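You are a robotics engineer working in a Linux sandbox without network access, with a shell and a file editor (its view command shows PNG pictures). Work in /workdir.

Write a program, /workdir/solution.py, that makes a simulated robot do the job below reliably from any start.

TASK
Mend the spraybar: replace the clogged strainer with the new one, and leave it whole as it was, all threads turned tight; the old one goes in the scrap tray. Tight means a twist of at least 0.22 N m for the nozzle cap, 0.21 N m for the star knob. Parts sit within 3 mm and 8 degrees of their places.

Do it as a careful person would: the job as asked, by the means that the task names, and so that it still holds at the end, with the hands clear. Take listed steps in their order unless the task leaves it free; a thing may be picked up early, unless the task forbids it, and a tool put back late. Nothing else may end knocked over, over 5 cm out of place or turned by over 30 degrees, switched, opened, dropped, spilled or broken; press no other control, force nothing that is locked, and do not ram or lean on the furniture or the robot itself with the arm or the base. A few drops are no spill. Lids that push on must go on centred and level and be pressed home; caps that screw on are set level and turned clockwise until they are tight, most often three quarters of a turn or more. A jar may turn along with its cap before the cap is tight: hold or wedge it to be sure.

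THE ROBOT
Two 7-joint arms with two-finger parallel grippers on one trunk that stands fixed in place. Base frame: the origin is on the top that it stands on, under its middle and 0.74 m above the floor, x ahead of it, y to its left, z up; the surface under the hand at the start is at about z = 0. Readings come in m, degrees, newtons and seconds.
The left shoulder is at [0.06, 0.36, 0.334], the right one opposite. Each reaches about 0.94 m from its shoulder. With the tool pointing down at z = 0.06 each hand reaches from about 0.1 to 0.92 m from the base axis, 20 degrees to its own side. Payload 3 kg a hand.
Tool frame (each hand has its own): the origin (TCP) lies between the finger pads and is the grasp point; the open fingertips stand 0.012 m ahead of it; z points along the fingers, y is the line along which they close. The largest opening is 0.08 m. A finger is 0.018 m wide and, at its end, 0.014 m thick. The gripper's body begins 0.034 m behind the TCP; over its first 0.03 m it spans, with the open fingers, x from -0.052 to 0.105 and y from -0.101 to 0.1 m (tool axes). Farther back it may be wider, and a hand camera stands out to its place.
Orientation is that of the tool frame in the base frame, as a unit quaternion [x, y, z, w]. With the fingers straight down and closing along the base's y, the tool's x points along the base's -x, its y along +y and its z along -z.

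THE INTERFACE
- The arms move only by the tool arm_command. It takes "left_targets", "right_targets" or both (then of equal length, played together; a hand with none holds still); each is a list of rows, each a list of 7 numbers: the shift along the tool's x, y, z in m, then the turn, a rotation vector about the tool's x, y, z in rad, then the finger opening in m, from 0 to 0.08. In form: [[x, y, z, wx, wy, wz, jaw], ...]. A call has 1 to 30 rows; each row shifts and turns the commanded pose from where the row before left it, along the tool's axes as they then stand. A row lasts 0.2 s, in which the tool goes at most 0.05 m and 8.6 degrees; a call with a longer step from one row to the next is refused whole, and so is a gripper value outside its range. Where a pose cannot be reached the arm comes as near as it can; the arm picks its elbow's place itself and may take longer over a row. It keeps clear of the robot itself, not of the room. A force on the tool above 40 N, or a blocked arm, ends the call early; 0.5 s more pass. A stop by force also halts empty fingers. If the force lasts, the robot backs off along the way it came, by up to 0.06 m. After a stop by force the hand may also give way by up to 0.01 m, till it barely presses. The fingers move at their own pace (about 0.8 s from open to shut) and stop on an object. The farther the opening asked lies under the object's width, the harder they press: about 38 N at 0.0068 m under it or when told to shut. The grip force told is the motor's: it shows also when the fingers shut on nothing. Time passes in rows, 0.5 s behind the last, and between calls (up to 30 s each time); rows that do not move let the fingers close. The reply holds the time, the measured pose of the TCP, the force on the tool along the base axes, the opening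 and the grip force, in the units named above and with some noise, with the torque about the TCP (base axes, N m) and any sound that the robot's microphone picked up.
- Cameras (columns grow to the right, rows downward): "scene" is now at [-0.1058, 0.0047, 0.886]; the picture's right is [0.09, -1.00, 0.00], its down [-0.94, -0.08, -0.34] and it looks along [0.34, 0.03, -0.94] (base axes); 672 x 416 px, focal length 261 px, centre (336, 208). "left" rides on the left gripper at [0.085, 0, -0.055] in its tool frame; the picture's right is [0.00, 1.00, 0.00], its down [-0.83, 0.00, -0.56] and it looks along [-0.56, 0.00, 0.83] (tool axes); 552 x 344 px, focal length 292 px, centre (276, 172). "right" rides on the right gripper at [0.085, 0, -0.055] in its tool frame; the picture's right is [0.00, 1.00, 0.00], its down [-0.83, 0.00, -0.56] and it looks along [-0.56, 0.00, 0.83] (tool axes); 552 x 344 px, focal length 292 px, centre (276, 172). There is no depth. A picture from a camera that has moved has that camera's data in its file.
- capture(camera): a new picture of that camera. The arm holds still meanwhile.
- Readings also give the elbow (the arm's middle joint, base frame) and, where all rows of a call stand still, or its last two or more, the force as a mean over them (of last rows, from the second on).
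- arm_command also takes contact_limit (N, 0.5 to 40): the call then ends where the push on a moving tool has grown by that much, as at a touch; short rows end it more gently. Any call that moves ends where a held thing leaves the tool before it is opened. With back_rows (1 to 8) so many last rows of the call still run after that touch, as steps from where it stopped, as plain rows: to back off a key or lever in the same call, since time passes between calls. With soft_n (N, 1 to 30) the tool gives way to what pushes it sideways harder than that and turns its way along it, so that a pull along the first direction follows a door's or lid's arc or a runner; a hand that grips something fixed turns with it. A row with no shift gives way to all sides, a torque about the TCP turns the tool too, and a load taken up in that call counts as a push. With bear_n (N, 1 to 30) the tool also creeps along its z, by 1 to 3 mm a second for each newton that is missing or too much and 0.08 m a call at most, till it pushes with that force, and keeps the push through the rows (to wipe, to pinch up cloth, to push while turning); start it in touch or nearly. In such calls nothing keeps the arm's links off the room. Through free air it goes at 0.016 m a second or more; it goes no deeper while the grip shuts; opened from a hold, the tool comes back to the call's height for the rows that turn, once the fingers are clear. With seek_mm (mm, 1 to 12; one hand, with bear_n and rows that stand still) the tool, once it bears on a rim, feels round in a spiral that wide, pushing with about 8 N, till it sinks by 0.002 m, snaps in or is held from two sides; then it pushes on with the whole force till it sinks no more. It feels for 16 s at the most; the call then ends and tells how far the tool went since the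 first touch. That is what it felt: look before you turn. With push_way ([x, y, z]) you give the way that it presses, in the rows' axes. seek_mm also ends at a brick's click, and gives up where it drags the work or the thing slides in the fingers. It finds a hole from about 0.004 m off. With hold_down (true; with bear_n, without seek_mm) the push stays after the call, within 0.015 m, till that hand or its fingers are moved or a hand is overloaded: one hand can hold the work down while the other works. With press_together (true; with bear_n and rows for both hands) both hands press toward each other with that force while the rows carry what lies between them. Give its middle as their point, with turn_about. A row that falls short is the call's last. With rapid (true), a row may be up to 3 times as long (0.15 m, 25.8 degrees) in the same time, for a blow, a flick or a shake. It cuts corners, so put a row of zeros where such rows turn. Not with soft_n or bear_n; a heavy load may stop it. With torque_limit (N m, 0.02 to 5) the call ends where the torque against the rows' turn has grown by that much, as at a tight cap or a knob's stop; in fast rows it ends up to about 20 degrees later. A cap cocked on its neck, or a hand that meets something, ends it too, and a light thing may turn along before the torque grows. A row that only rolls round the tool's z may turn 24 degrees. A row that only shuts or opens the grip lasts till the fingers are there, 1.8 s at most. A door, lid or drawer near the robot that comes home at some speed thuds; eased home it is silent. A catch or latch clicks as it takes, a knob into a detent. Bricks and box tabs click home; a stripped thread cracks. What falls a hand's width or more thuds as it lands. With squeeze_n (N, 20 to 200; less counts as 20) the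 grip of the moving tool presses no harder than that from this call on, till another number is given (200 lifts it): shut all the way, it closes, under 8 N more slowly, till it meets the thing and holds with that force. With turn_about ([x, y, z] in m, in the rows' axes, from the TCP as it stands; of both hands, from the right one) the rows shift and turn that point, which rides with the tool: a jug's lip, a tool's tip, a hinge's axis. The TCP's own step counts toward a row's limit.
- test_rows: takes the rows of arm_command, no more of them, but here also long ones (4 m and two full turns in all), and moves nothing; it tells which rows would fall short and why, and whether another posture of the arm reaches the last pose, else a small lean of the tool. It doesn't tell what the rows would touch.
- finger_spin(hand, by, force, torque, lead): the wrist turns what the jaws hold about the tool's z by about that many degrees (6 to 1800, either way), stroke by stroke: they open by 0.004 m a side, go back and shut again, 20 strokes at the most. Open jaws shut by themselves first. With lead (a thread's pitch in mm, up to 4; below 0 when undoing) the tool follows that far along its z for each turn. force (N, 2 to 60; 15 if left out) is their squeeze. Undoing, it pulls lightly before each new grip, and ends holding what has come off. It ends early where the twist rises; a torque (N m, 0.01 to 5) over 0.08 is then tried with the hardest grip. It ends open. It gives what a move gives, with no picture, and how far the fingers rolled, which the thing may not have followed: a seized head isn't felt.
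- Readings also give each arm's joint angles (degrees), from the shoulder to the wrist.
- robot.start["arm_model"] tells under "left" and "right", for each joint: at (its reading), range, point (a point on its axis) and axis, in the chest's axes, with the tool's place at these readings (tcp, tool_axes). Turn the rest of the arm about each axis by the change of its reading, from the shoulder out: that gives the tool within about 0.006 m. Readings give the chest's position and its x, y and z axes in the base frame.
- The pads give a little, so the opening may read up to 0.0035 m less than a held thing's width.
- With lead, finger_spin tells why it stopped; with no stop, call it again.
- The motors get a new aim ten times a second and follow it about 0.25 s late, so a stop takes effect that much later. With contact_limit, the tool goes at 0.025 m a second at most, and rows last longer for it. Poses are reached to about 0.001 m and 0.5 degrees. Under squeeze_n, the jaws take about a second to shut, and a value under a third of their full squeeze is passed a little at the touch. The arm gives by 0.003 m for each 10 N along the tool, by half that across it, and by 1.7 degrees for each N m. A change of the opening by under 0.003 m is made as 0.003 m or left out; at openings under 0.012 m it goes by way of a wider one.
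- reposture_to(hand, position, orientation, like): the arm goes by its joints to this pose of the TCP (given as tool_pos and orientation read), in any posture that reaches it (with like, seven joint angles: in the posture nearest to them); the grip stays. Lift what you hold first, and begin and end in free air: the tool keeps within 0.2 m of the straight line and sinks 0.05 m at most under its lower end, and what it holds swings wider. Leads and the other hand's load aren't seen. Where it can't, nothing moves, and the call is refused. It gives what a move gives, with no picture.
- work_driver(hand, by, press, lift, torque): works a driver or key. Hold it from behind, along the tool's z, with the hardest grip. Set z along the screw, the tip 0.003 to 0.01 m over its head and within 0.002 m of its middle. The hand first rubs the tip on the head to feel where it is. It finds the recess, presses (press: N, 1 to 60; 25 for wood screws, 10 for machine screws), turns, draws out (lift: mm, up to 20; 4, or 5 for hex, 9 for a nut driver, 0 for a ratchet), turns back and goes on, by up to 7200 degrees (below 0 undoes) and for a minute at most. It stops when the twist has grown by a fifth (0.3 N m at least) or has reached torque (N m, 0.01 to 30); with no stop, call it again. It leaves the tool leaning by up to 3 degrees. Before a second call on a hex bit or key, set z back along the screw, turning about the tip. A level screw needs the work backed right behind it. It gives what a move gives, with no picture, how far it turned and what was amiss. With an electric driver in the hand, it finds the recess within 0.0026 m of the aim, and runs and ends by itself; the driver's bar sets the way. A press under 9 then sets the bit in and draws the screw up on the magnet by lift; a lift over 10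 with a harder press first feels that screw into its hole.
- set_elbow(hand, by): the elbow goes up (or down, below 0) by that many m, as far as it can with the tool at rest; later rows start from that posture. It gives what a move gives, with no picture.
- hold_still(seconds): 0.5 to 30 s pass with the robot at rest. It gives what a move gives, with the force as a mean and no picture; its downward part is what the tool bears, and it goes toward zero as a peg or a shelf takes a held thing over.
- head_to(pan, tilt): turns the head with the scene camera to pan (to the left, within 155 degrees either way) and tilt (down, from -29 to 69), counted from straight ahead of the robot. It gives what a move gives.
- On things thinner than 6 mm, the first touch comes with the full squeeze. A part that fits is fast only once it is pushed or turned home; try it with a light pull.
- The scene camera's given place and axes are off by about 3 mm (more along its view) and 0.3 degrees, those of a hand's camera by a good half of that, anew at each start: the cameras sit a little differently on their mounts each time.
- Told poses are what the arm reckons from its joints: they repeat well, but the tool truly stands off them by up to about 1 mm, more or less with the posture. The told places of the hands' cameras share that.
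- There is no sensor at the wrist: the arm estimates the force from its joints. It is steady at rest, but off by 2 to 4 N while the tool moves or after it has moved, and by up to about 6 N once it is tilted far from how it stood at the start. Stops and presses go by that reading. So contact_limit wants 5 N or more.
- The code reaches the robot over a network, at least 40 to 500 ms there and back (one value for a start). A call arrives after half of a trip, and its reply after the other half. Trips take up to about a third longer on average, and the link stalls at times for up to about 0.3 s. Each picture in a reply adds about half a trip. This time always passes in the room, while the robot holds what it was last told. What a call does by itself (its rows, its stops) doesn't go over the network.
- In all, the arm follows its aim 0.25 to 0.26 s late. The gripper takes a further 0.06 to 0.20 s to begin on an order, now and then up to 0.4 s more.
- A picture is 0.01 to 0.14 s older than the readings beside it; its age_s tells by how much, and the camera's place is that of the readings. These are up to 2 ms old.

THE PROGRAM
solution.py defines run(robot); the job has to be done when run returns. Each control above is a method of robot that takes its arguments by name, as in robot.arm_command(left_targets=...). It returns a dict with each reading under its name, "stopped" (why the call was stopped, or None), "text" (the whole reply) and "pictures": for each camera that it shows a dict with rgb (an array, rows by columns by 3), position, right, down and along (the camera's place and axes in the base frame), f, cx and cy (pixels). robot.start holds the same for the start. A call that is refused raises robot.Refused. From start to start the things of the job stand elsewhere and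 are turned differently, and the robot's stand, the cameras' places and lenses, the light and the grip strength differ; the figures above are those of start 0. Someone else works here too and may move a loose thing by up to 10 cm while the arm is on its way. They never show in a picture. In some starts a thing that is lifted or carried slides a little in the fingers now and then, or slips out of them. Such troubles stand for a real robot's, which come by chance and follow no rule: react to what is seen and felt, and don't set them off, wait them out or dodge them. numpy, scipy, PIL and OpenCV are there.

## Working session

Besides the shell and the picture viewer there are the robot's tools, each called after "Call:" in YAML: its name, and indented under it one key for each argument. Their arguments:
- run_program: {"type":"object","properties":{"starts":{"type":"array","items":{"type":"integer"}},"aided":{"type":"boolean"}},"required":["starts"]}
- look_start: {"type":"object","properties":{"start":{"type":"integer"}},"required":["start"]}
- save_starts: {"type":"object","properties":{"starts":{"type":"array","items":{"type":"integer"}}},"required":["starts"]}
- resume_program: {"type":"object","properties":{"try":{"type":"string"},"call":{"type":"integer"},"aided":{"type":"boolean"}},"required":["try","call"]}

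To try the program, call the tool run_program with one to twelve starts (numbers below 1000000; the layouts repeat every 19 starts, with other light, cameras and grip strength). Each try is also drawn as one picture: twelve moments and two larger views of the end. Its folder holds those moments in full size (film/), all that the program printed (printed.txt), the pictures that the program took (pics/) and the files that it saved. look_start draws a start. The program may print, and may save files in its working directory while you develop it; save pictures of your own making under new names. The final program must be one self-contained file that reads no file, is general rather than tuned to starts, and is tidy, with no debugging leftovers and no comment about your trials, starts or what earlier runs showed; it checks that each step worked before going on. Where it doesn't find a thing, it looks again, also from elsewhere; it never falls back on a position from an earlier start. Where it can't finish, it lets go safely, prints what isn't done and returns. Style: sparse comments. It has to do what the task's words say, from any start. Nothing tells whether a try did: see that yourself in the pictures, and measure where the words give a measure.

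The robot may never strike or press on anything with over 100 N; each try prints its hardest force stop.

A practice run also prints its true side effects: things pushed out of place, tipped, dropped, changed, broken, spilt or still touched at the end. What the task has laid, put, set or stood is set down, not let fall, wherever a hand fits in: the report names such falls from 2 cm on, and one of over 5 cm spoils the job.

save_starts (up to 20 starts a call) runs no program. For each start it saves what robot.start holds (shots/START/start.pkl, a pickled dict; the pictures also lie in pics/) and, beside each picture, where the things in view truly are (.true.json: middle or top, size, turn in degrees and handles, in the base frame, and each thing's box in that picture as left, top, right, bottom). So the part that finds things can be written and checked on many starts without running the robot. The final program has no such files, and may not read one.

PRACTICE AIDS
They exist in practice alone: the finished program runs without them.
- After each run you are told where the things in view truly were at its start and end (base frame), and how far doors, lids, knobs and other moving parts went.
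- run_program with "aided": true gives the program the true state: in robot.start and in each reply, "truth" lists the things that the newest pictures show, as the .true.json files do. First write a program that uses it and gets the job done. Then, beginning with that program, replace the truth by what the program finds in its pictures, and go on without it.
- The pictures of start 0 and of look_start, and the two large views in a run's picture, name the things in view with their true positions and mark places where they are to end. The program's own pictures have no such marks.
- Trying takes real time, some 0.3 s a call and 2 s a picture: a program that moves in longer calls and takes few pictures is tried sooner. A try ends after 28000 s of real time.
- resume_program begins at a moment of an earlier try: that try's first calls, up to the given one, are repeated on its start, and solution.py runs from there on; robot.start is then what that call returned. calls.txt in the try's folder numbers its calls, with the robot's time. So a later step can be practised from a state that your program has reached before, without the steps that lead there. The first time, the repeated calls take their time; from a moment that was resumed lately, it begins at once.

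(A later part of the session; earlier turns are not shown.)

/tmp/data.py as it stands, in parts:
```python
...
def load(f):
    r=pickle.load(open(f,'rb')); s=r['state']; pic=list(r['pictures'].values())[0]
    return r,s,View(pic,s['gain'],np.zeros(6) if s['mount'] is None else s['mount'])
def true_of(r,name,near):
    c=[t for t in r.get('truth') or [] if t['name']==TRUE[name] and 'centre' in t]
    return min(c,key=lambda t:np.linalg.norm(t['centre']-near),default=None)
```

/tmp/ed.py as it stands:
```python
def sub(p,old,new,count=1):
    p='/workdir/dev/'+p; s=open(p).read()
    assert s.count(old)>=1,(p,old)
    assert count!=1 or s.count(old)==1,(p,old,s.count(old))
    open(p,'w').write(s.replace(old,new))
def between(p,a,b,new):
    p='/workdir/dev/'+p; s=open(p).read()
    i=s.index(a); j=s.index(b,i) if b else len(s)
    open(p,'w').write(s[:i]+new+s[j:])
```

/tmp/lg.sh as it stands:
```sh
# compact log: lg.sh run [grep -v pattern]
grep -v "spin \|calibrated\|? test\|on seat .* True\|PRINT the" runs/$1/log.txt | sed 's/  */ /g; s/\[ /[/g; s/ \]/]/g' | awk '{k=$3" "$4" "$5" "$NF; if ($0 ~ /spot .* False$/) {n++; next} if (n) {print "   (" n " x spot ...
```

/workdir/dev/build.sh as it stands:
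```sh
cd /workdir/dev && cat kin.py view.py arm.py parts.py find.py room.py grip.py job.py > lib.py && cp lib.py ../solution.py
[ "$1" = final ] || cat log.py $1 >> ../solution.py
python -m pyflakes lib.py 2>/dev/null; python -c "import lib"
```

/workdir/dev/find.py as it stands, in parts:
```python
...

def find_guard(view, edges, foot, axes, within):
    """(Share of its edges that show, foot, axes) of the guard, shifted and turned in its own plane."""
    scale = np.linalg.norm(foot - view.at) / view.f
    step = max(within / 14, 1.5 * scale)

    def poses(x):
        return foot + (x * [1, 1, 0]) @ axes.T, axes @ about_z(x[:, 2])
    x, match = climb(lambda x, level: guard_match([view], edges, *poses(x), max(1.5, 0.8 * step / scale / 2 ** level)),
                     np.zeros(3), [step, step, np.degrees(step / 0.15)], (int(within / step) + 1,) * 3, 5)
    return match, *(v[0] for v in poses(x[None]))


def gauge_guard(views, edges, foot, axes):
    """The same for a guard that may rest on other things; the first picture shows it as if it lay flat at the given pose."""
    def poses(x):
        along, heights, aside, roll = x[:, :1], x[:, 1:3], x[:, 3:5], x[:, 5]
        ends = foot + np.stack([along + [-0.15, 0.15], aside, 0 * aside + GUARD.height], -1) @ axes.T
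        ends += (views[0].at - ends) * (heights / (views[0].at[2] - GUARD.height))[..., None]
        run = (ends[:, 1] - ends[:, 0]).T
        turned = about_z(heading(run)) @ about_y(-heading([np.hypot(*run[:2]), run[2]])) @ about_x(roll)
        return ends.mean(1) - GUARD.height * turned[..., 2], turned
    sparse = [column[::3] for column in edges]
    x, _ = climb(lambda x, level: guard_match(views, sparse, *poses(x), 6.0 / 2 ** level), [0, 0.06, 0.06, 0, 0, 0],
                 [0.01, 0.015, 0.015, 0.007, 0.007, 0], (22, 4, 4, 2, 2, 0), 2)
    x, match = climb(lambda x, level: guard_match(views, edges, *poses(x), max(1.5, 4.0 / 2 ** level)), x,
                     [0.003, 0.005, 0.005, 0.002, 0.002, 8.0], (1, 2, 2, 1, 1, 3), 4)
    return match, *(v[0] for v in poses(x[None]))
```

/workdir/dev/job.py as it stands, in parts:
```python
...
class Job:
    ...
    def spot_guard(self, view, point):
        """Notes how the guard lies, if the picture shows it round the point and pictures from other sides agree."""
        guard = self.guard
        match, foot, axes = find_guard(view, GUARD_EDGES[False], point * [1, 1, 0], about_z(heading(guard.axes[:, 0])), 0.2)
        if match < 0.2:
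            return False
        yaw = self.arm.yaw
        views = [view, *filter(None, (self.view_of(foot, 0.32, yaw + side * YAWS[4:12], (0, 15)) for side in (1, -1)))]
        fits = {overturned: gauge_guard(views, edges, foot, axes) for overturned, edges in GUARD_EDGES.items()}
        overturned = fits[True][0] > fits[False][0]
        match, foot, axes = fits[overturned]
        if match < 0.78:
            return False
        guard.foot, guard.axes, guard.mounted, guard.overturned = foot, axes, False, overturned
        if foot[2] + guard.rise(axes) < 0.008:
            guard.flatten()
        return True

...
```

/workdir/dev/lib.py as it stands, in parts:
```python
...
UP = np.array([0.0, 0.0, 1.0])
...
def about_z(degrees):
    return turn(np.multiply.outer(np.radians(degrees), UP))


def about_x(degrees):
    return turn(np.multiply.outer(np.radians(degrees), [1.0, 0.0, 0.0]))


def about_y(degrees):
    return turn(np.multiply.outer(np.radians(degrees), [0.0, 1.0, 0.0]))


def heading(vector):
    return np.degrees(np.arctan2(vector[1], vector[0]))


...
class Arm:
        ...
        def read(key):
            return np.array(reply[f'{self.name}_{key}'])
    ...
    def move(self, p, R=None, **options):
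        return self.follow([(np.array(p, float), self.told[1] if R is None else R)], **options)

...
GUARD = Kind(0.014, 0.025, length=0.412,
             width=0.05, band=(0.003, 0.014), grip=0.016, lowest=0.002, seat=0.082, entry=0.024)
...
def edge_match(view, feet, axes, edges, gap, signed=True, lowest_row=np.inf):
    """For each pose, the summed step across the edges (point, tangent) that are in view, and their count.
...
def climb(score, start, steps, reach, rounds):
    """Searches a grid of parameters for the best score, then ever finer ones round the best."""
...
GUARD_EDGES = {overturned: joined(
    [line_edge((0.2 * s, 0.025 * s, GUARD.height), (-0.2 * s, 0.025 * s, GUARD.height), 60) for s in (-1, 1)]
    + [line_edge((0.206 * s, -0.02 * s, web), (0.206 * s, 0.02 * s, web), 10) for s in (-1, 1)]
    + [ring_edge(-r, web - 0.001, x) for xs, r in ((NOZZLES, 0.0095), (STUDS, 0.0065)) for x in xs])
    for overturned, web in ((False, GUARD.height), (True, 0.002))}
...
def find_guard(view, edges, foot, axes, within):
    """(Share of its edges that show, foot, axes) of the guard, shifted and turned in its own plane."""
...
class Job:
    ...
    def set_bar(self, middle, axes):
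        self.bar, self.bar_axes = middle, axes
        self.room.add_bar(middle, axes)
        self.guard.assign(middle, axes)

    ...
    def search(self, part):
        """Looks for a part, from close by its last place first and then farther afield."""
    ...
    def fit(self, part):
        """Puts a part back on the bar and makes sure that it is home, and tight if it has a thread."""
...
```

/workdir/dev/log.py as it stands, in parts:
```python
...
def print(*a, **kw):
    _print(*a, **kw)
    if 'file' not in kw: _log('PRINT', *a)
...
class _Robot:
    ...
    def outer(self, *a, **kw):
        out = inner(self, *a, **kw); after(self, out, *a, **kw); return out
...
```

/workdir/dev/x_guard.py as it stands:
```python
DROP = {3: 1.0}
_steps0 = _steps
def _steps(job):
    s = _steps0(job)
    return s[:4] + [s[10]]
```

```bash
cd /workdir && sh /tmp/lg.sh 036_start9 190; ls runs/036_start9 | tr '\n' ' '
```

```text
[130 572] gauge 3 [0.403 -0.082 0.] -> 0.84 [0.404 -0.077 -0.008] [0.002 -0.276 0.961] err [-2.7 -1.4 8.2] lean 16/180
[130 572] gauge 3 [0.403 -0.082 0.] -> 0.92 [0.4 -0.079 0.003] [0.004 0. 1.] err [-0.4 -0.2 -2.5] lean 0/180
[130 572] spot_guard True [0.4 -0.079 0.] yaw 115.6 err [-0.4 -0.2 0.] lean 0/180
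[130 572] spot tray True [0.258 -0.235 0.] err [2.3 -0.3 0.] lean 0/0
[133 593] hover guard ('r [0.46 -0.201 0.051] yaw -64 tilt -0 roll -0', 'jaw 0.057', 'TIGHT', 'relay')
[134 593] spot guard True [0.402 -0.081 0.] err [-2. 2.2 0.] lean 0/180
[141 603] hold guard r [0.46 -0.203 0.03] yaw -64 tilt -0 roll 0 op 0.0498 dz 6.0 err [-1.2 2.1 1.2] lean 3/178
[150 611] hold guard r [0.479 -0.322 0.032] yaw -64 tilt 3 roll 0 op 0.0498 dz 14.9 err [-0.5 3.1 0.4] lean 3/177
[159 623] spot guard True [0.422 -0.199 0.] err [-2.2 2.5 0.] lean 0/180
[161 631] hover guard ('r [0.423 -0.2 0.051] yaw 115 tilt 0 roll 0', 'jaw 0.062', '', '')
[162 631] spot guard True [0.42 -0.196 0.] err [0.3 -1.4 0.] lean 0/180
[164 634] hover guard ('r [0.42 -0.196 0.051] yaw 115 tilt 0 roll 0', 'jaw 0.062', '', '')
[165 634] spot guard True [0.42 -0.196 0.] err [0.3 -1.2 0.] lean 0/180
[178 657] hold guard r [0.42 0. 0.41] yaw -90 tilt 0 roll 90 op 0.0498 dz 0.4 err [-0.4 0.3 0.2] lean 90/90
[192 685] TURNED OVER True l [0.384 0.209 0.345] yaw -45 tilt 0 roll -0 0.0498
[192 685] SEAT FAILED guard
[201 696] hold guard l [0.361 0.6 0.031] yaw -45 tilt 0 roll -0 op 0.0498 dz -0.6 err [-2.4 -0.1 -1.] lean 0/0
[210 709] spot guard True [0.38 0.579 0.] err [-2.1 0.9 0.] lean 0/0
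[212 717] hover guard ('l [0.38 0.579 0.051] yaw 135 tilt 0 roll 0', 'jaw 0.062', '', '')
[213 717] spot guard True [0.379 0.58 0.] err [-1.3 0.3 0.] lean 0/0
[225 742] hold guard l [0.261 0.098 0.136] yaw -90 tilt 0 roll 0 op 0.0498 dz -1.7 err [-0.2 0.3 -2.2] lean 1/0
[231 752] lowered guard short by 2.1
[237 765] cpu 29 s
calls.txt film film.png log.txt pics printed.txt s124_view_of.pkl s127_view_of.pkl s130_view_of.pkl s134_take.pkl s141_look_at_hold.pkl s150_look_at_hold.pkl s159_set_down.pkl s162_take.pkl s165_take.pkl s178_look_at_hold.pkl s201_look_at_hold.pkl s210_set_down.pkl s213_take.pkl s225_look_at_hold.pkl s234_is_home.pkl solution.py 
```

View /workdir/runs/036_start9/film.png

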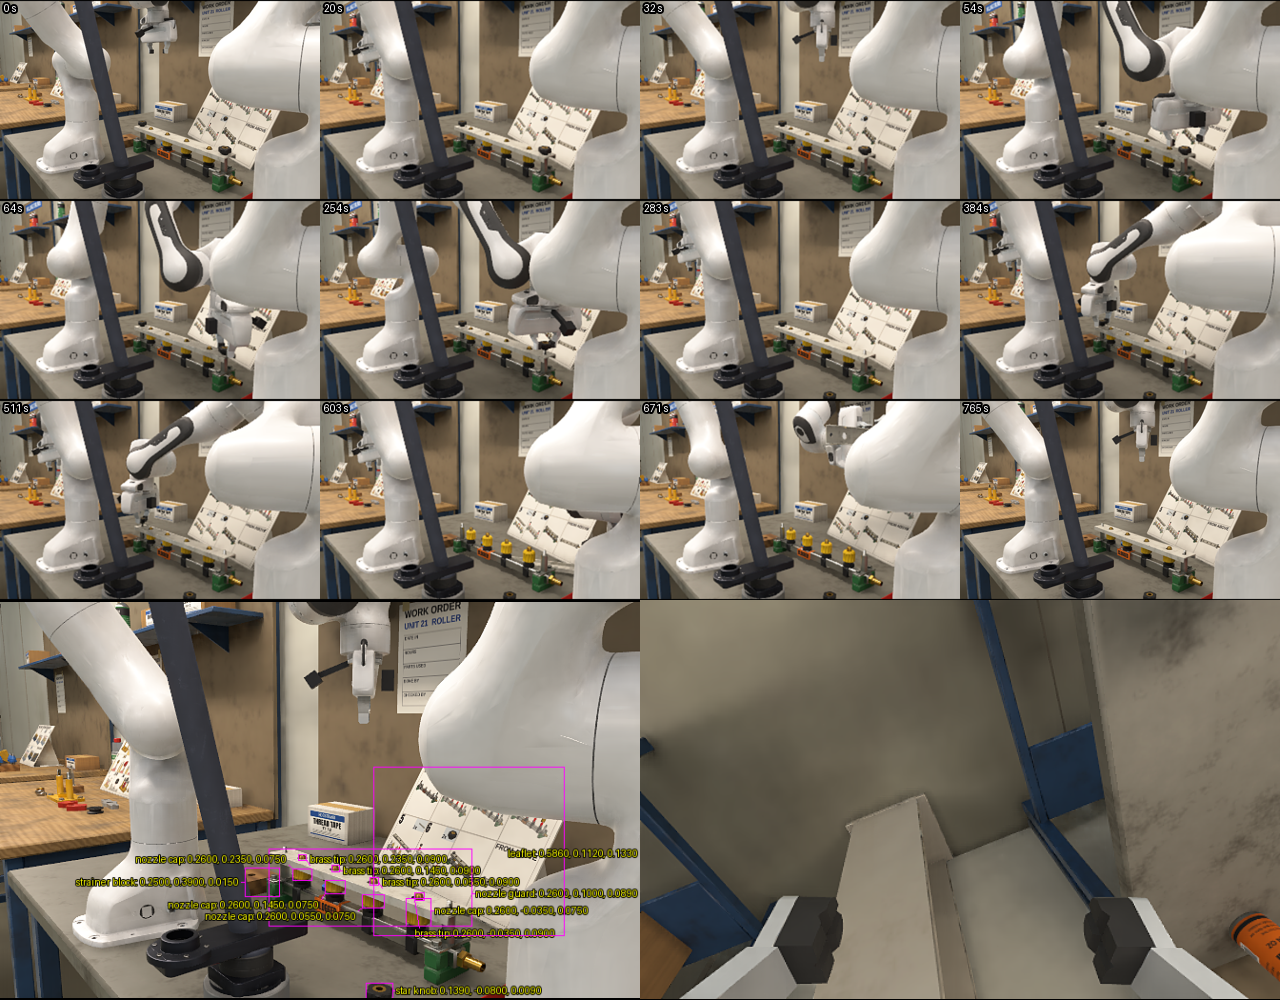

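```bash
cd /workdir && python - <<'EOF'
import pickle,glob
for f in sorted(glob.glob('runs/036_start9/s*.pkl')):
    r=pickle.load(open(f,'rb'))
    print(f[-24:], [(t.get('centre'),t.get('turn')) for t in r.get('truth',[]) if t['name']=='leaflet'])
EOF
```

```text
_start9/s124_view_of.pkl [([0.586, 0.112, 0.133], None)]
_start9/s127_view_of.pkl [([0.586, 0.112, 0.133], None)]
_start9/s130_view_of.pkl [([0.586, 0.112, 0.133], None)]
036_start9/s134_take.pkl [([0.586, 0.112, 0.133], None)]
t9/s141_look_at_hold.pkl [([0.586, 0.112, 0.133], None)]
t9/s150_look_at_hold.pkl [([0.586, 0.112, 0.133], None)]
start9/s159_set_down.pkl [([0.586, 0.112, 0.133], None)]
036_start9/s162_take.pkl [([0.586, 0.112, 0.133], None)]
036_start9/s165_take.pkl [([0.586, 0.112, 0.133], None)]
t9/s178_look_at_hold.pkl [([0.586, 0.112, 0.133], None)]
t9/s201_look_at_hold.pkl []
start9/s210_set_down.pkl []
036_start9/s213_take.pkl []
t9/s225_look_at_hold.pkl [([0.586, 0.112, 0.133], None)]
_start9/s234_is_home.pkl [([0.586, 0.112, 0.133], None)]
```

```bash
cd /workdir && cat /tmp/g7.py; cat /tmp/data.py; cat /tmp/ed.py; grep -ah "gauge" runs/034_*/log.txt runs/035_*/log.txt | sed 's/  */ /g' | awk '{for(i=1;i<=NF;i++) if($i=="->") m=$(i+1); print m, $0}' | sed 's/\[[0-9 ]*\] gauge [0-9] \[[^]]*\] -> [0-9.]* \[[^]]*\]//' | sort -r | sed -n 18,60p | cut -c1-110
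```

```text
exec(open('/tmp/data.py').read())
import time
for run,calls in (('034_start4',(341,344,347)),('034_start3',(348,352,355)),('034_start9',(143,146,149)),('034_start1',(151,154,157))):
    fs=sorted(glob.glob(f'runs/{run}/s*_view_of.pkl'),key=lambda f:int(f.split('/s')[-1].split('_')[0]))
    k=[i for i,f in enumerate(fs) if f'/s{calls[2]}_' in f][0]
    L=[load(f) for f in fs[k-2:k+1]]; views=[l[2] for l in L]; s=L[0][1]; foot,axes=s['parts']['guard'][:2]
    t=time.time(); m,foot,axes=find_guard(views[0],GUARD_EDGES[False],foot,axes,.2)
    for o,e in GUARD_EDGES.items():
        m,f,a=gauge_guard(views,e,foot,axes); print(run,o,round(m,2),(f*1e3).round(),a[2])
    print(time.time()-t,true_of(L[2][0],'guard',foot))
import sys,glob,pickle; sys.path.insert(0,'/workdir/dev')
from lib import *
np.set_printoptions(precision=2,suppress=True,linewidth=200)
TRUE={'right knob': 'star knob', 'left knob': 'star knob', 'guard': 'nozzle guard', 'cap': 'nozzle cap', 'tip': 'brass tip','clogged strainer': 'clogged strainer', 'new strainer': 'new strainer'}
KINDS={'right knob':KNOB,'left knob':KNOB,'guard':GUARD,'cap':CAP,'tip':TIP,'clogged strainer':CLOGGED,'new strainer':STRAINER}
def load(f):
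    r=pickle.load(open(f,'rb')); s=r['state']; pic=list(r['pictures'].values())[0]
    return r,s,View(pic,s['gain'],np.zeros(6) if s['mount'] is None else s['mount'])
def true_of(r,name,near):
    c=[t for t in r.get('truth') or [] if t['name']==TRUE[name] and 'centre' in t]
    return min(c,key=lambda t:np.linalg.norm(t['centre']-near),default=None)
def sub(p,old,new,count=1):
    p='/workdir/dev/'+p; s=open(p).read()
    assert s.count(old)>=1,(p,old)
    assert count!=1 or s.count(old)==1,(p,old,s.count(old))
    open(p,'w').write(s.replace(old,new))
def between(p,a,b,new):
    p='/workdir/dev/'+p; s=open(p).read()
    i=s.index(a); j=s.index(b,i) if b else len(s)
    open(p,'w').write(s[:i]+new+s[j:])
0.92  [-0.002 -0.035 0.999] err [-1.8 0.5 0.9] lean 2/0
0.92  [-0.002 -0.017 1. ] err [ 0.1 -0.8 -1.6] lean 1/0
0.91  [ 0.002 -0.017 1. ] err [-0.9 0.1 0.9] lean 1/0
0.90  [-0.083 0.087 -0.993] err [-0.2 -1.1 -2.6] lean 173/172
0.90  [ 0.002 0.035 -0.999] err [ 0.7 -0.5 -2.2] lean 178/180
0.90  [ 0. -0.174 0.985] lean 10
0.89  [ 0.002 0. -1. ] err [-0.6 0.4 -1.6] lean 180/180
0.78  [ 0.004 0. -1. ] err [-0.6 1.6 -2.5] lean 180/180
0.76  [0.176 0.522 0.835] err [-0.2 -0.4 -0.9] lean 33/35
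0.75  [ 0.004 -0.342 0.94 ] err [-3.5 2. 8.3] lean 20/180
0.70  [0.179 0.521 0.834] err [-0.2 0.2 -1.2] lean 33/35
0.69  [-0.073 0.543 0.836] err [ 3.2 0.3 -1.4] lean 33/48
0.68  [0.172 0.507 0.844] err [-0.1 1.5 -1.5] lean 32/35
0.66  [-0.071 0.514 0.855] err [ 2.2 -1. 4.4] lean 31/48
0.65  [0.171 0.493 0.853] err [-0. -0.3 0.2] lean 31/35
0.64  [0.175 0.507 0.844] err [-0.2 1.3 -1.8] lean 32/35
0.62  [0.004 0. 1. ] err [-4. 90.6 -1.3] lean 0/0
0.62  [-0.073 0.357 0.931] err [-0.2 0.7 1.5] lean 21/48
0.60  [0.178 0.416 0.892] err [ 0.8 0.6 -1.8] lean 27/35
0.60  [-0.082 0.528 0.845] err [3.5 0.1 1.2] lean 32/48
0.58  [0.174 0.304 0.937] err [ 1.6 -0.1 1.1] lean 21/35
0.57  [-0.06 0.615 0.787] err [-0.6 -0.9 -2.4] lean 38/48
0.56  [0.174 0.477 0.861] err [ 0.8 -0.1 -2. ] lean 31/35
0.52  [0.166 0.493 0.854] err [ 41.5 -78. -14.5] lean 31/35
0.52  [-0.076 0.07 0.995] err [-3.8 0.7 -8.1] lean 6/48
0.52  [-0.074 0.087 0.993] err [ -6.2 1.1 -15. ] lean 7/48
0.52  [-0.037 0.208 0.977] err [-4.9 -0.9 -8.8] lean 12/48
0.52  [ 0.174 -0.353 0.919] err [ -4.2 0.8 -12.5] lean 23/35
0.51  [-0.067 0.07 0.995] err [-0.3 0.9 -7.5] lean 6/48
0.50  [ 0.184 -0.12 0.976] err [ -4. -0.2 -10.9] lean 13/35
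0.50  [ 0.128 -0.372 0.92 ] err [-2.2 -5.7 9.9] lean 23/128
0.49  [-0.068 0.156 0.985] err [-3. -1.3 -5. ] lean 10/48
0.49  [ 0.168 -0.12 0.979] err [-2.7 -1. -8.3] lean 12/35
0.48  [-0.066 0.207 0.976] err [-1.8 -0.4 -7.3] lean 13/48
0.48  [ 0.177 -0.337 0.925] err [ -3.8 0.6 -13.7] lean 22/35
0.46  [0.18 0.034 0.983] err [ -6.7 -1.2 -12.4] lean 11/35
0.46  [-0.105 0.138 0.985] err [ 5.9 16. 8.7] lean 10/48
0.46  [-0.049 -0.104 0.993] err [-11.2 -39.4 -73.9] lean 7/94
0.46  [ 0.175 -0.052 0.983] err [-2.8 -0. -9.6] lean 10/35
0.45  [-0.105 0.069 0.992] err [ 5.4 13.4 14.7] lean 7/48
0.44  [ 0.172 -0.222 0.96 ] err [ -2.9 -0.1 -11. ] lean 16/35
0.43  [0.146 0.539 0.83 ] err [1.1 2.4 4.6] lean 34/53
0.43  [0.066 0.422 0.904] err [ 1.8 25.2 31.6] lean 25/48
```

```bash
cd /workdir && export OMP_NUM_THREADS=1 && cat > /tmp/g8.py <<'EOF'
exec(open('/tmp/data.py').read())
import time,re
import lib
def guard_match(views, edges, feet, axes, gap):
    def match(view):
        aside = ((view.at - feet) * axes[..., 1]).sum(1)
        flange = (np.abs(edges[0][:, 1]) == GUARD.radius) & (np.outer(aside, edges[0][:, 1]) > GUARD.radius ** 2)
        return edge_match(view, feet, axes, (edges[0] - GUARD.height * flange[..., None] * UP, edges[1]), gap, lowest_row=240)
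    total, count = np.sum([match(view) for view in views], 0)
    return total / (count + 20)
old=lib.guard_match
def gauge_guard(views, edges, foot, axes, gm):
    def poses(x):
        along, heights, aside, roll = x[:, :1], x[:, 1:3], x[:, 3:5], x[:, 5]
        ends = foot + np.stack([along + [-0.15, 0.15], aside, 0 * aside + GUARD.height], -1) @ axes.T
        ends += (views[0].at - ends) * (heights / (views[0].at[2] - GUARD.height))[..., None]
        run = (ends[:, 1] - ends[:, 0]).T
        turned = about_z(heading(run)) @ about_y(-heading([np.hypot(*run[:2]), run[2]])) @ about_x(roll)
        return ends.mean(1) - GUARD.height * turned[..., 2], turned
    sparse = [column[::3] for column in edges]
    x, _ = climb(lambda x, level: old(views, sparse, *poses(x), 6.0 / 2 ** level), [0, 0.06, 0.06, 0, 0, 0],
                 [0.01, 0.015, 0.015, 0.007, 0.007, 0], (22, 4, 4, 2, 2, 0), 2)
    x, match = climb(lambda x, level: gm(views, edges, *poses(x), max(1.5, 4.0 / 2 ** level)), x,
                     [0.003, 0.005, 0.005, 0.002, 0.002, 10.0], (1, 2, 2, 1, 1, 5), 4)
    return match, *(v[0] for v in poses(x[None]))
for run,last in (('034_start4',347),('034_start9',149),('034_start1',157),('035_start9',168),('035_start9',177),('035_start9',219),('035_start17',169),('035_start17',221)):
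    fs=sorted(glob.glob(f'runs/{run}/s*_view_of.pkl'),key=lambda f:int(f.split('/s')[-1].split('_')[0]))
    k=[i for i,f in enumerate(fs) if f'/s{last}_' in f][0]
    L=[load(f) for f in fs[k-2:k+1]]; views=[l[2] for l in L]; s=L[0][1]; foot,axes=s['parts']['guard'][:2]
    t=time.time(); m,foot,axes=find_guard(views[0],GUARD_EDGES[False],foot,axes,.2)
    tr=true_of(L[2][0],'guard',foot)
    for o,e in GUARD_EDGES.items():
        for gm in (old,guard_match):
            m,f,a=gauge_guard(views,e,foot,axes,gm); print(run,last,o,gm is old and 'old' or 'new',round(m,2),((tr['centre']-f-a[:,2]*.007)*1e3).round(1),round(np.degrees(np.arccos(a[2,2]))),tr['tilt'])
    print(round(time.time()-t))
EOF
python /tmp/g8.py
```

```text
034_start4 347 False old 0.75 [-3.4  1.9  8.3] 21 180
034_start4 347 False new 0.68 [-2.   2.5  4.9] 36 180
034_start4 347 True old 0.87 [ 0.3  1.6 -2.2] 0 180
034_start4 347 True new 0.88 [ 1.1  1.7 -3.3] 11 180
25
034_start9 149 False old 0.85 [-2.7 -1.2  8.2] 15 180
034_start9 149 False new 0.67 [-2.4 -1.   6. ] 39 180
034_start9 149 True old 0.92 [-0.3 -0.  -2.2] 1 180
034_start9 149 True new 0.88 [ 0.1  0.3 -2.9] 11 180
25
034_start1 157 False old 0.8 [-3.2 -2.1  7.9] 22 172
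034_start1 157 False new 0.7 [0.3 1.2 7.4] 19 172
034_start1 157 True old 0.9 [-0.2 -1.1 -2.6] 7 172
034_start1 157 True new 0.88 [ 0.5 -0.8 -2.4] 10 172
27
035_start9 168 False old 0.58 [ 1.5 -0.4  1.4] 20 35
035_start9 168 False new 0.89 [-0.6 -0.9 -0.6] 37 35
035_start9 168 True old 0.48 [ -3.7   0.7 -13.4] 22 35
035_start9 168 True new 0.44 [ -2.3  -0.3 -10.2] 10 35
26
035_start9 177 False old 0.7 [ 0.  -0.2 -0.2] 33 35
035_start9 177 False new 0.84 [-0.7 -0.2 -1. ] 35 35
035_start9 177 True old 0.47 [-2.7  0.3 -8.3] 12 35
035_start9 177 True new 0.5 [-3.1 -0.  -9. ] 13 35
25
035_start9 219 False old 0.25 [-48.7 132.8 -16.6] 17 35
035_start9 219 False new 0.23 [-50.9 132.3 -15.6] 15 35
035_start9 219 True old 0.22 [-31.2  85.4  -6.5] 12 35
035_start9 219 True new 0.22 [-32.8  85.8  -4.2] 7 35
25
035_start17 169 False old 0.67 [ 0.8  0.4 -2. ] 45 48
035_start17 169 False new 0.82 [ 0.6 -0.2 -0.3] 50 48
035_start17 169 True old 0.52 [-4.   0.8 -8.4] 6 48
035_start17 169 True new 0.61 [-4.4  0.2 -8.7] 18 48
25
035_start17 221 False old 0.69 [ 3.3  0.4 -1.4] 33 48
035_start17 221 False new 0.7 [ 3.  1. -1.] 40 48
035_start17 221 True old 0.51 [-0.4  0.8 -7.5] 6 48
035_start17 221 True new 0.5 [ -1.3   0.1 -13.6] 15 48
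25
```

```bash
cd /workdir && export OMP_NUM_THREADS=1 && python - <<'EOF'
exec(open('/tmp/ed.py').read())
between('find.py','def guard_match(','def find_guard(','''def guard_match(views, edges, feet, axes, gap, flank=0.0):
    """The share of the edges that show; a long edge that faces the camera is looked for lower by `flank`."""
    points, tangents = edges

    def match(view):
        toward = np.outer(((view.at - feet) * axes[..., 1]).sum(1), points[:, 1] * (np.abs(points[:, 1]) == GUARD.radius))
        lowered = points - flank * (toward > GUARD.radius ** 2)[..., None] * UP if flank else points
        return edge_match(view, feet, axes, (lowered, tangents), gap, lowest_row=240)
    total, count = np.sum([match(view) for view in views], 0)
    return total / (count + 20)


''')
sub('find.py','def gauge_guard(views, edges, foot, axes):','def gauge_guard(views, overturned, foot, axes):')
sub('find.py','''    sparse = [column[::3] for column in edges]
''','''    edges, flank = GUARD_EDGES[overturned], 0.0 if overturned else GUARD.height
    sparse = [column[::3] for column in edges]
''')
sub('find.py','''max(1.5, 4.0 / 2 ** level)), x,
                     [0.003, 0.005, 0.005, 0.002, 0.002, 8.0], (1, 2, 2, 1, 1, 3), 4)''','''max(1.5, 4.0 / 2 ** level), flank), x,
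                     [0.003, 0.005, 0.005, 0.002, 0.002, 10.0], (1, 2, 2, 1, 1, 5), 4)''')
sub('job.py',"fits = {overturned: gauge_guard(views, edges, foot, axes) for overturned, edges in GUARD_EDGES.items()}","fits = {overturned: gauge_guard(views, overturned, foot, axes) for overturned in GUARD_EDGES}")
EOF
sh dev/build.sh
cat > /tmp/g9.py <<'EOF'
exec(open('/tmp/data.py').read())
import re
for run in sys.argv[1:]:
  log=open(f'runs/{run}/log.txt',errors='ignore').read()
  fs=sorted(glob.glob(f'runs/{run}/s*_view_of.pkl'),key=lambda f:int(f.split('/s')[-1].split('_')[0]))
  for last,xy,m0 in re.findall(r'\[(\d+) +\d+\] gauge 3 \[([^\]]*)\] -> ([0-9.]+)',log):
    if float(m0)<.85: continue
    k=[i for i,f in enumerate(fs) if f'/s{last}_' in f]
    if not k: continue
    k=k[0]
    L=[load(f) for f in fs[k-2:k+1]]; views=[l[2] for l in L]; s=L[0][1]; foot,axes=s['parts']['guard'][:2]
    m,foot,axes=find_guard(views[0],GUARD_EDGES[False],foot*[1,1,0],about_z(heading(axes[:,0])),.2)
    tr=true_of(L[2][0],'guard',foot)
    out=[]
    for o in GUARD_EDGES:
        m,f,a=gauge_guard(views,o,foot,axes); out+= [round(m,2),tr and ((tr['centre']-f-a[:,2]*.007)*1e3).round(1),round(np.degrees(np.arccos(a[2,2])))]
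    print(run,last,m0,tr and tr['tilt'],*out,flush=True)
EOF
(python /tmp/g9.py 034_start12 034_start14 034_start17 034_start1 > /tmp/o1.txt & python /tmp/g9.py 034_start3 034_start4 034_start7 034_start9 > /tmp/o2.txt; wait); cat /tmp/o1.txt /tmp/o2.txt
```

```text
034_start12 149 0.92 0 0.81 [-1.7  0.8 -1.8] 15 0.61 [-1.6  0.7 -9.3] 15
034_start12 173 0.91 0 0.83 [-0.7 -0.3 -0.8] 12 0.58 [-1.1 -0.3 -8.7] 16
034_start12 221 0.94 0 0.85 [-0.3  0.1 -0.5] 14 0.61 [-0.6 -0.8 -5.3] 4
034_start12 235 0.92 0 0.84 [-1.  -0.8 -2. ] 10 0.58 [-0.9 -0.5 -8.9] 13
034_start12 250 0.93 0 0.85 [-1.1  0.6 -0.8] 14 0.6 [  0.6   0.3 -10.4] 8
034_start12 276 0.93 0 0.87 [-0.8  0.7 -0.4] 11 0.64 [-1.8 -0.4 -5.3] 2
034_start12 301 0.94 0 0.81 [-0.8 -0.3 -2.1] 15 0.64 [ -1.3  -0.6 -10.2] 15
034_start12 371 0.93 0 0.83 [-0.6  0.8 -1.8] 15 0.65 [ -1.1   0.3 -10.2] 14
034_start12 395 0.95 0 0.93 [-0.4 -0.3  0.3] 3 0.64 [-0.8 -1.9 -2.5] 3
034_start12 443 0.92 0 0.77 [-1.6  0.3  0.6] 3 0.63 [-1.2  0.6 -9.2] 13
034_start14 217 0.90 180 0.69 [-1.  -0.5  4.5] 13 0.91 [ 0.3 -0.4 -1.9] 1
034_start17 146 0.93 180 0.69 [-3.6  1.6  4.7] 39 0.93 [-0.9  1.  -1.6] 1
034_start1 157 0.90 172 0.7 [0.3 1.2 7.4] 19 0.9 [-0.2 -1.1 -2.6] 7
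034_start3 152 0.92 0 0.9 [-0.6  0.2 -0.6] 4 0.72 [  1.8  -0.1 -10. ] 1
034_start3 180 0.93 0 0.9 [ 1.1 -0.6 -1.9] 6 0.78 [  0.9   0.1 -11.9] 8
034_start3 228 0.92 0 0.87 [ 0.5 -0.5 -3.3] 11 0.77 [-0.2 -1.  -9.1] 4
034_start3 255 0.93 0 0.85 [-0.2 -0.1 -2.9] 10 0.75 [-0.4  0.6 -7.2] 3
034_start3 330 0.93 0 0.9 [ 0.8  0.1 -2.3] 9 0.8 [ 0.2 -0.2 -9.4] 2
034_start4 147 0.94 0 0.79 [-0.3  1.1 -2.9] 9 0.64 [ -0.8   0.9 -11.2] 16
034_start4 178 0.93 2 0.91 [-1.4  1.6 -2.7] 3 0.7 [ -0.8   0.9 -11.6] 14
034_start4 230 0.94 0 0.82 [-0.   1.7 -2.9] 10 0.67 [ -0.6   1.3 -11.3] 18
034_start4 261 0.94 0 0.82 [-0.   1.  -3.3] 13 0.66 [ -0.3   0.7 -11.5] 16
034_start4 313 0.90 None 0.7 None 31 0.91 None 0
034_start9 149 0.89 180 0.67 [-2.4 -1.   6. ] 39 0.92 [-0.3 -0.  -2.2] 1
```

```bash
cd /workdir && export OMP_NUM_THREADS=1 && python - <<'EOF'
exec(open('/tmp/ed.py').read())
between('find.py',"    edges, flank = GUARD_EDGES[overturned]","    return match, *(v[0] for v in poses(x[None]))\n\n\n# Points" if False else "    return match, *(v[0] for v in poses(x[None]))",'''
    def fine(flank):
        return climb(lambda x, level: guard_match(views, edges, *poses(x), max(1.5, 4.0 / 2 ** level), flank), rough,
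                     [0.003, 0.005, 0.005, 0.002, 0.002, 10.0], (1, 2, 2, 1, 1, 5 if flank else 2), 4)
    edges = GUARD_EDGES[overturned]
    sparse = [column[::3] for column in edges]
    rough, _ = climb(lambda x, level: guard_match(views, sparse, *poses(x), 6.0 / 2 ** level), [0, 0.06, 0.06, 0, 0, 0],
                     [0.01, 0.015, 0.015, 0.007, 0.007, 0], (22, 4, 4, 2, 2, 0), 2)
    x, match = max(map(fine, [0.0] if overturned else [0.0, GUARD.height]), key=lambda fit: fit[1])
''')
EOF
tail -28 dev/find.py; sh dev/build.sh x_guard.py; grep -n "^def gauge_guard" -A3 dev/log.py
cat > dev/x_res.py <<'EOF'
RESUME = ('035_start9', 3)
def PLAN(job, steps):
    def go():
        right, left = (knob.seat * [1, 1, 0] for knob in job.knobs)
        job.set_bar((left + right) / 2, about_z(heading(left - right)))
        job.arm = job.arms[0]; job.guard.finder = job.arm
        job.guard.foot, job.guard.mounted = np.array([0.354, -0.111, 0.0]), False
        job.arm.move(job.arm.p + 0.03 * UP, jaw=0.08)
        job.search(job.guard)
        job.fit(job.guard)
    return [('refit', go)]
EOF
sh dev/build.sh x_res.py
```

```text
    step = max(within / 14, 1.5 * scale)

    def poses(x):
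        return foot + (x * [1, 1, 0]) @ axes.T, axes @ about_z(x[:, 2])
    x, match = climb(lambda x, level: guard_match([view], edges, *poses(x), max(1.5, 0.8 * step / scale / 2 ** level)),
                     np.zeros(3), [step, step, np.degrees(step / 0.15)], (int(within / step) + 1,) * 3, 5)
    return match, *(v[0] for v in poses(x[None]))


def gauge_guard(views, overturned, foot, axes):
    """The same for a guard that may rest on other things; the first picture shows it as if it lay flat at the given pose."""
    def poses(x):
        along, heights, aside, roll = x[:, :1], x[:, 1:3], x[:, 3:5], x[:, 5]
        ends = foot + np.stack([along + [-0.15, 0.15], aside, 0 * aside + GUARD.height], -1) @ axes.T
        ends += (views[0].at - ends) * (heights / (views[0].at[2] - GUARD.height))[..., None]
        run = (ends[:, 1] - ends[:, 0]).T
        turned = about_z(heading(run)) @ about_y(-heading([np.hypot(*run[:2]), run[2]])) @ about_x(roll)
        return ends.mean(1) - GUARD.height * turned[..., 2], turned

    def fine(flank):
        return climb(lambda x, level: guard_match(views, edges, *poses(x), max(1.5, 4.0 / 2 ** level), flank), rough,
                     [0.003, 0.005, 0.005, 0.002, 0.002, 10.0], (1, 2, 2, 1, 1, 5 if flank else 2), 4)
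    edges = GUARD_EDGES[overturned]
    sparse = [column[::3] for column in edges]
    rough, _ = climb(lambda x, level: guard_match(views, sparse, *poses(x), 6.0 / 2 ** level), [0, 0.06, 0.06, 0, 0, 0],
                     [0.01, 0.015, 0.015, 0.007, 0.007, 0], (22, 4, 4, 2, 2, 0), 2)
    x, match = max(map(fine, [0.0] if overturned else [0.0, GUARD.height]), key=lambda fit: fit[1])
    return match, *(v[0] for v in poses(x[None]))
61:def gauge_guard(views, edges, foot, axes):
62-    r = _gg(views, edges, foot, axes); _log('gauge', len(views), foot.round(3), '-> %.2f' % r[0], r[1].round(3), r[2][2].round(3), _cmp(_S['job'].guard, *r[1:])); return r
63-_wrap('spot_on_seat', lambda s, out, part, view: _log('on seat', part.name, out, *(('dz %.1f' % ((part.foot[2] - part.seat[2]) * 1e3), _cmp(part, part.foot, part.axes)) if out else ())))
64-_wrap('look_at_hold', lambda s, out, *a: _log('hold', s.held.name, _pose(s.arm), 'op %.4f dz %.1f' % (s.arm.opening, (s.hold.foot[2] - s.held.kind.grip) * 1e3), _cmp(s.held, *s.held_pose())))
```

Call:
resume_program:
  try: "035_start9"
  call: 140
  aided: true

```text
start 9: the program ran to its end; ended at 672 s after 67 calls; force stops 0; side effects: none; picture: runs/037_start9/film.png
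truly, at the start (base frame, m): brass tip middle [0.26, 0.235, 0.09], turned -90.0 degrees; brass tip middle [0.26, 0.145, 0.09], turned -90.0 degrees; brass tip middle [0.26, 0.055, 0.09], turned -90.0 degrees; brass tip middle [0.26, -0.035, 0.09], turned -90.0 degrees; nozzle guard middle [0.26, 0.1, 0.089], turned -90.0 degrees; nozzle cap middle [0.26, 0.235, 0.075], turned -90.0 degrees; nozzle cap middle [0.26, 0.145, 0.075], turned -90.0 degrees; nozzle cap middle [0.26, 0.055, 0.075], turned -90.0 degrees; nozzle cap middle [0.26, -0.035, 0.075], turned -90.0 degrees; star knob middle [0.26, 0.288, 0.105], turned -90.0 degrees; star knob middle [0.26, -0.088, 0.105], turned -90.0 degrees; leaflet middle [0.566, 0.099, 0.133], turned -107.0 degrees; strainer block middle [0.25, 0.39, 0.015], turned -90.0 degrees; penetrating oil can middle [0.69, -0.45, 0.099], turned -96.0 degrees
truly, at the end (base frame, m): brass tip middle [0.26, 0.235, 0.09], turned -90.0 degrees; new strainer middle [0.317, 0.233, 0.017], turned 122.0 degrees; brass tip middle [0.26, 0.145, 0.09], turned -90.0 degrees; brass tip middle [0.26, 0.055, 0.09], turned -90.0 degrees; brass tip middle [0.26, -0.035, 0.09], turned -90.0 degrees; nozzle guard middle [0.26, 0.099, 0.089], turned -90.0 degrees; nozzle cap middle [0.26, 0.235, 0.075], turned -90.0 degrees; nozzle cap middle [0.26, 0.145, 0.075], turned -90.0 degrees; nozzle cap middle [0.26, 0.055, 0.075], turned -90.0 degrees; nozzle cap middle [0.26, -0.035, 0.075], turned -89.0 degrees; star knob middle [0.38, 0.341, 0.009], turned -17.0 degrees; star knob middle [0.14, -0.079, 0.009], turned -50.0 degrees; scrap tray middle [0.26, -0.235, 0.014], turned -90.0 degrees; leaflet middle [0.566, 0.099, 0.133], turned -107.0 degrees
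```

```bash
cd /workdir && sh /tmp/lg.sh 037_start9 190; sh dev/build.sh
```

```text
[131 574] gauge 3 [0.396 -0.174 0.] -> 0.91 [0.362 -0.107 0.051] [0.182 0.564 0.806] err [-1. -0.7 -0.8] lean 36/35
[131 574] gauge 3 [0.396 -0.174 0.] -> 0.65 [0.369 -0.105 0.06] [0.192 0.128 0.973] err [-5.5 -0.8 -10.6] lean 13/35
[131 574] spot_guard True [0.362 -0.107 0.051] yaw 118.4 err [-1. -0.7 -0.8] lean 36/35
[131 574] spot tray True [0.257 -0.235 0.] err [2.8 0.2 0.] lean 0/0
[133 591] hover guard ('r [0.331 -0.032 0.114] yaw 126 tilt -10 roll 35', 'jaw 0.057', 'TIGHT', 'relay')
[134 591] spot guard True [0.362 -0.108 0.051] err [-0.9 0.3 -1.1] lean 36/35
[143 604] hold guard r [0.332 -0.034 0.142] yaw 126 tilt -11 roll 35 op 0.0498 dz 1.2 err [-0.3 -0.2 -1.] lean 37/35
[152 615] hold guard r [0.451 -0.296 0.032] yaw 96 tilt 0 roll 0 op 0.0498 dz 1.0 err [0.6 -0.2 -0.6] lean 0/2
[161 626] spot guard True [0.46 -0.381 0.] err [0.1 -0.4 -0.] lean 0/0
[163 631] hover guard ('r [0.46 -0.381 0.05] yaw 96 tilt 0 roll 0', 'jaw 0.062', '', '')
[164 631] spot guard True [0.46 -0.381 0.] err [-0.5 0.2 -0.] lean 0/0
[176 653] hold guard r [0.26 0.099 0.138] yaw 90 tilt 0 roll 0 op 0.0498 dz 0.1 err [-0.6 0.3 -1.2] lean 0/0
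[188 672] cpu 23 s
```

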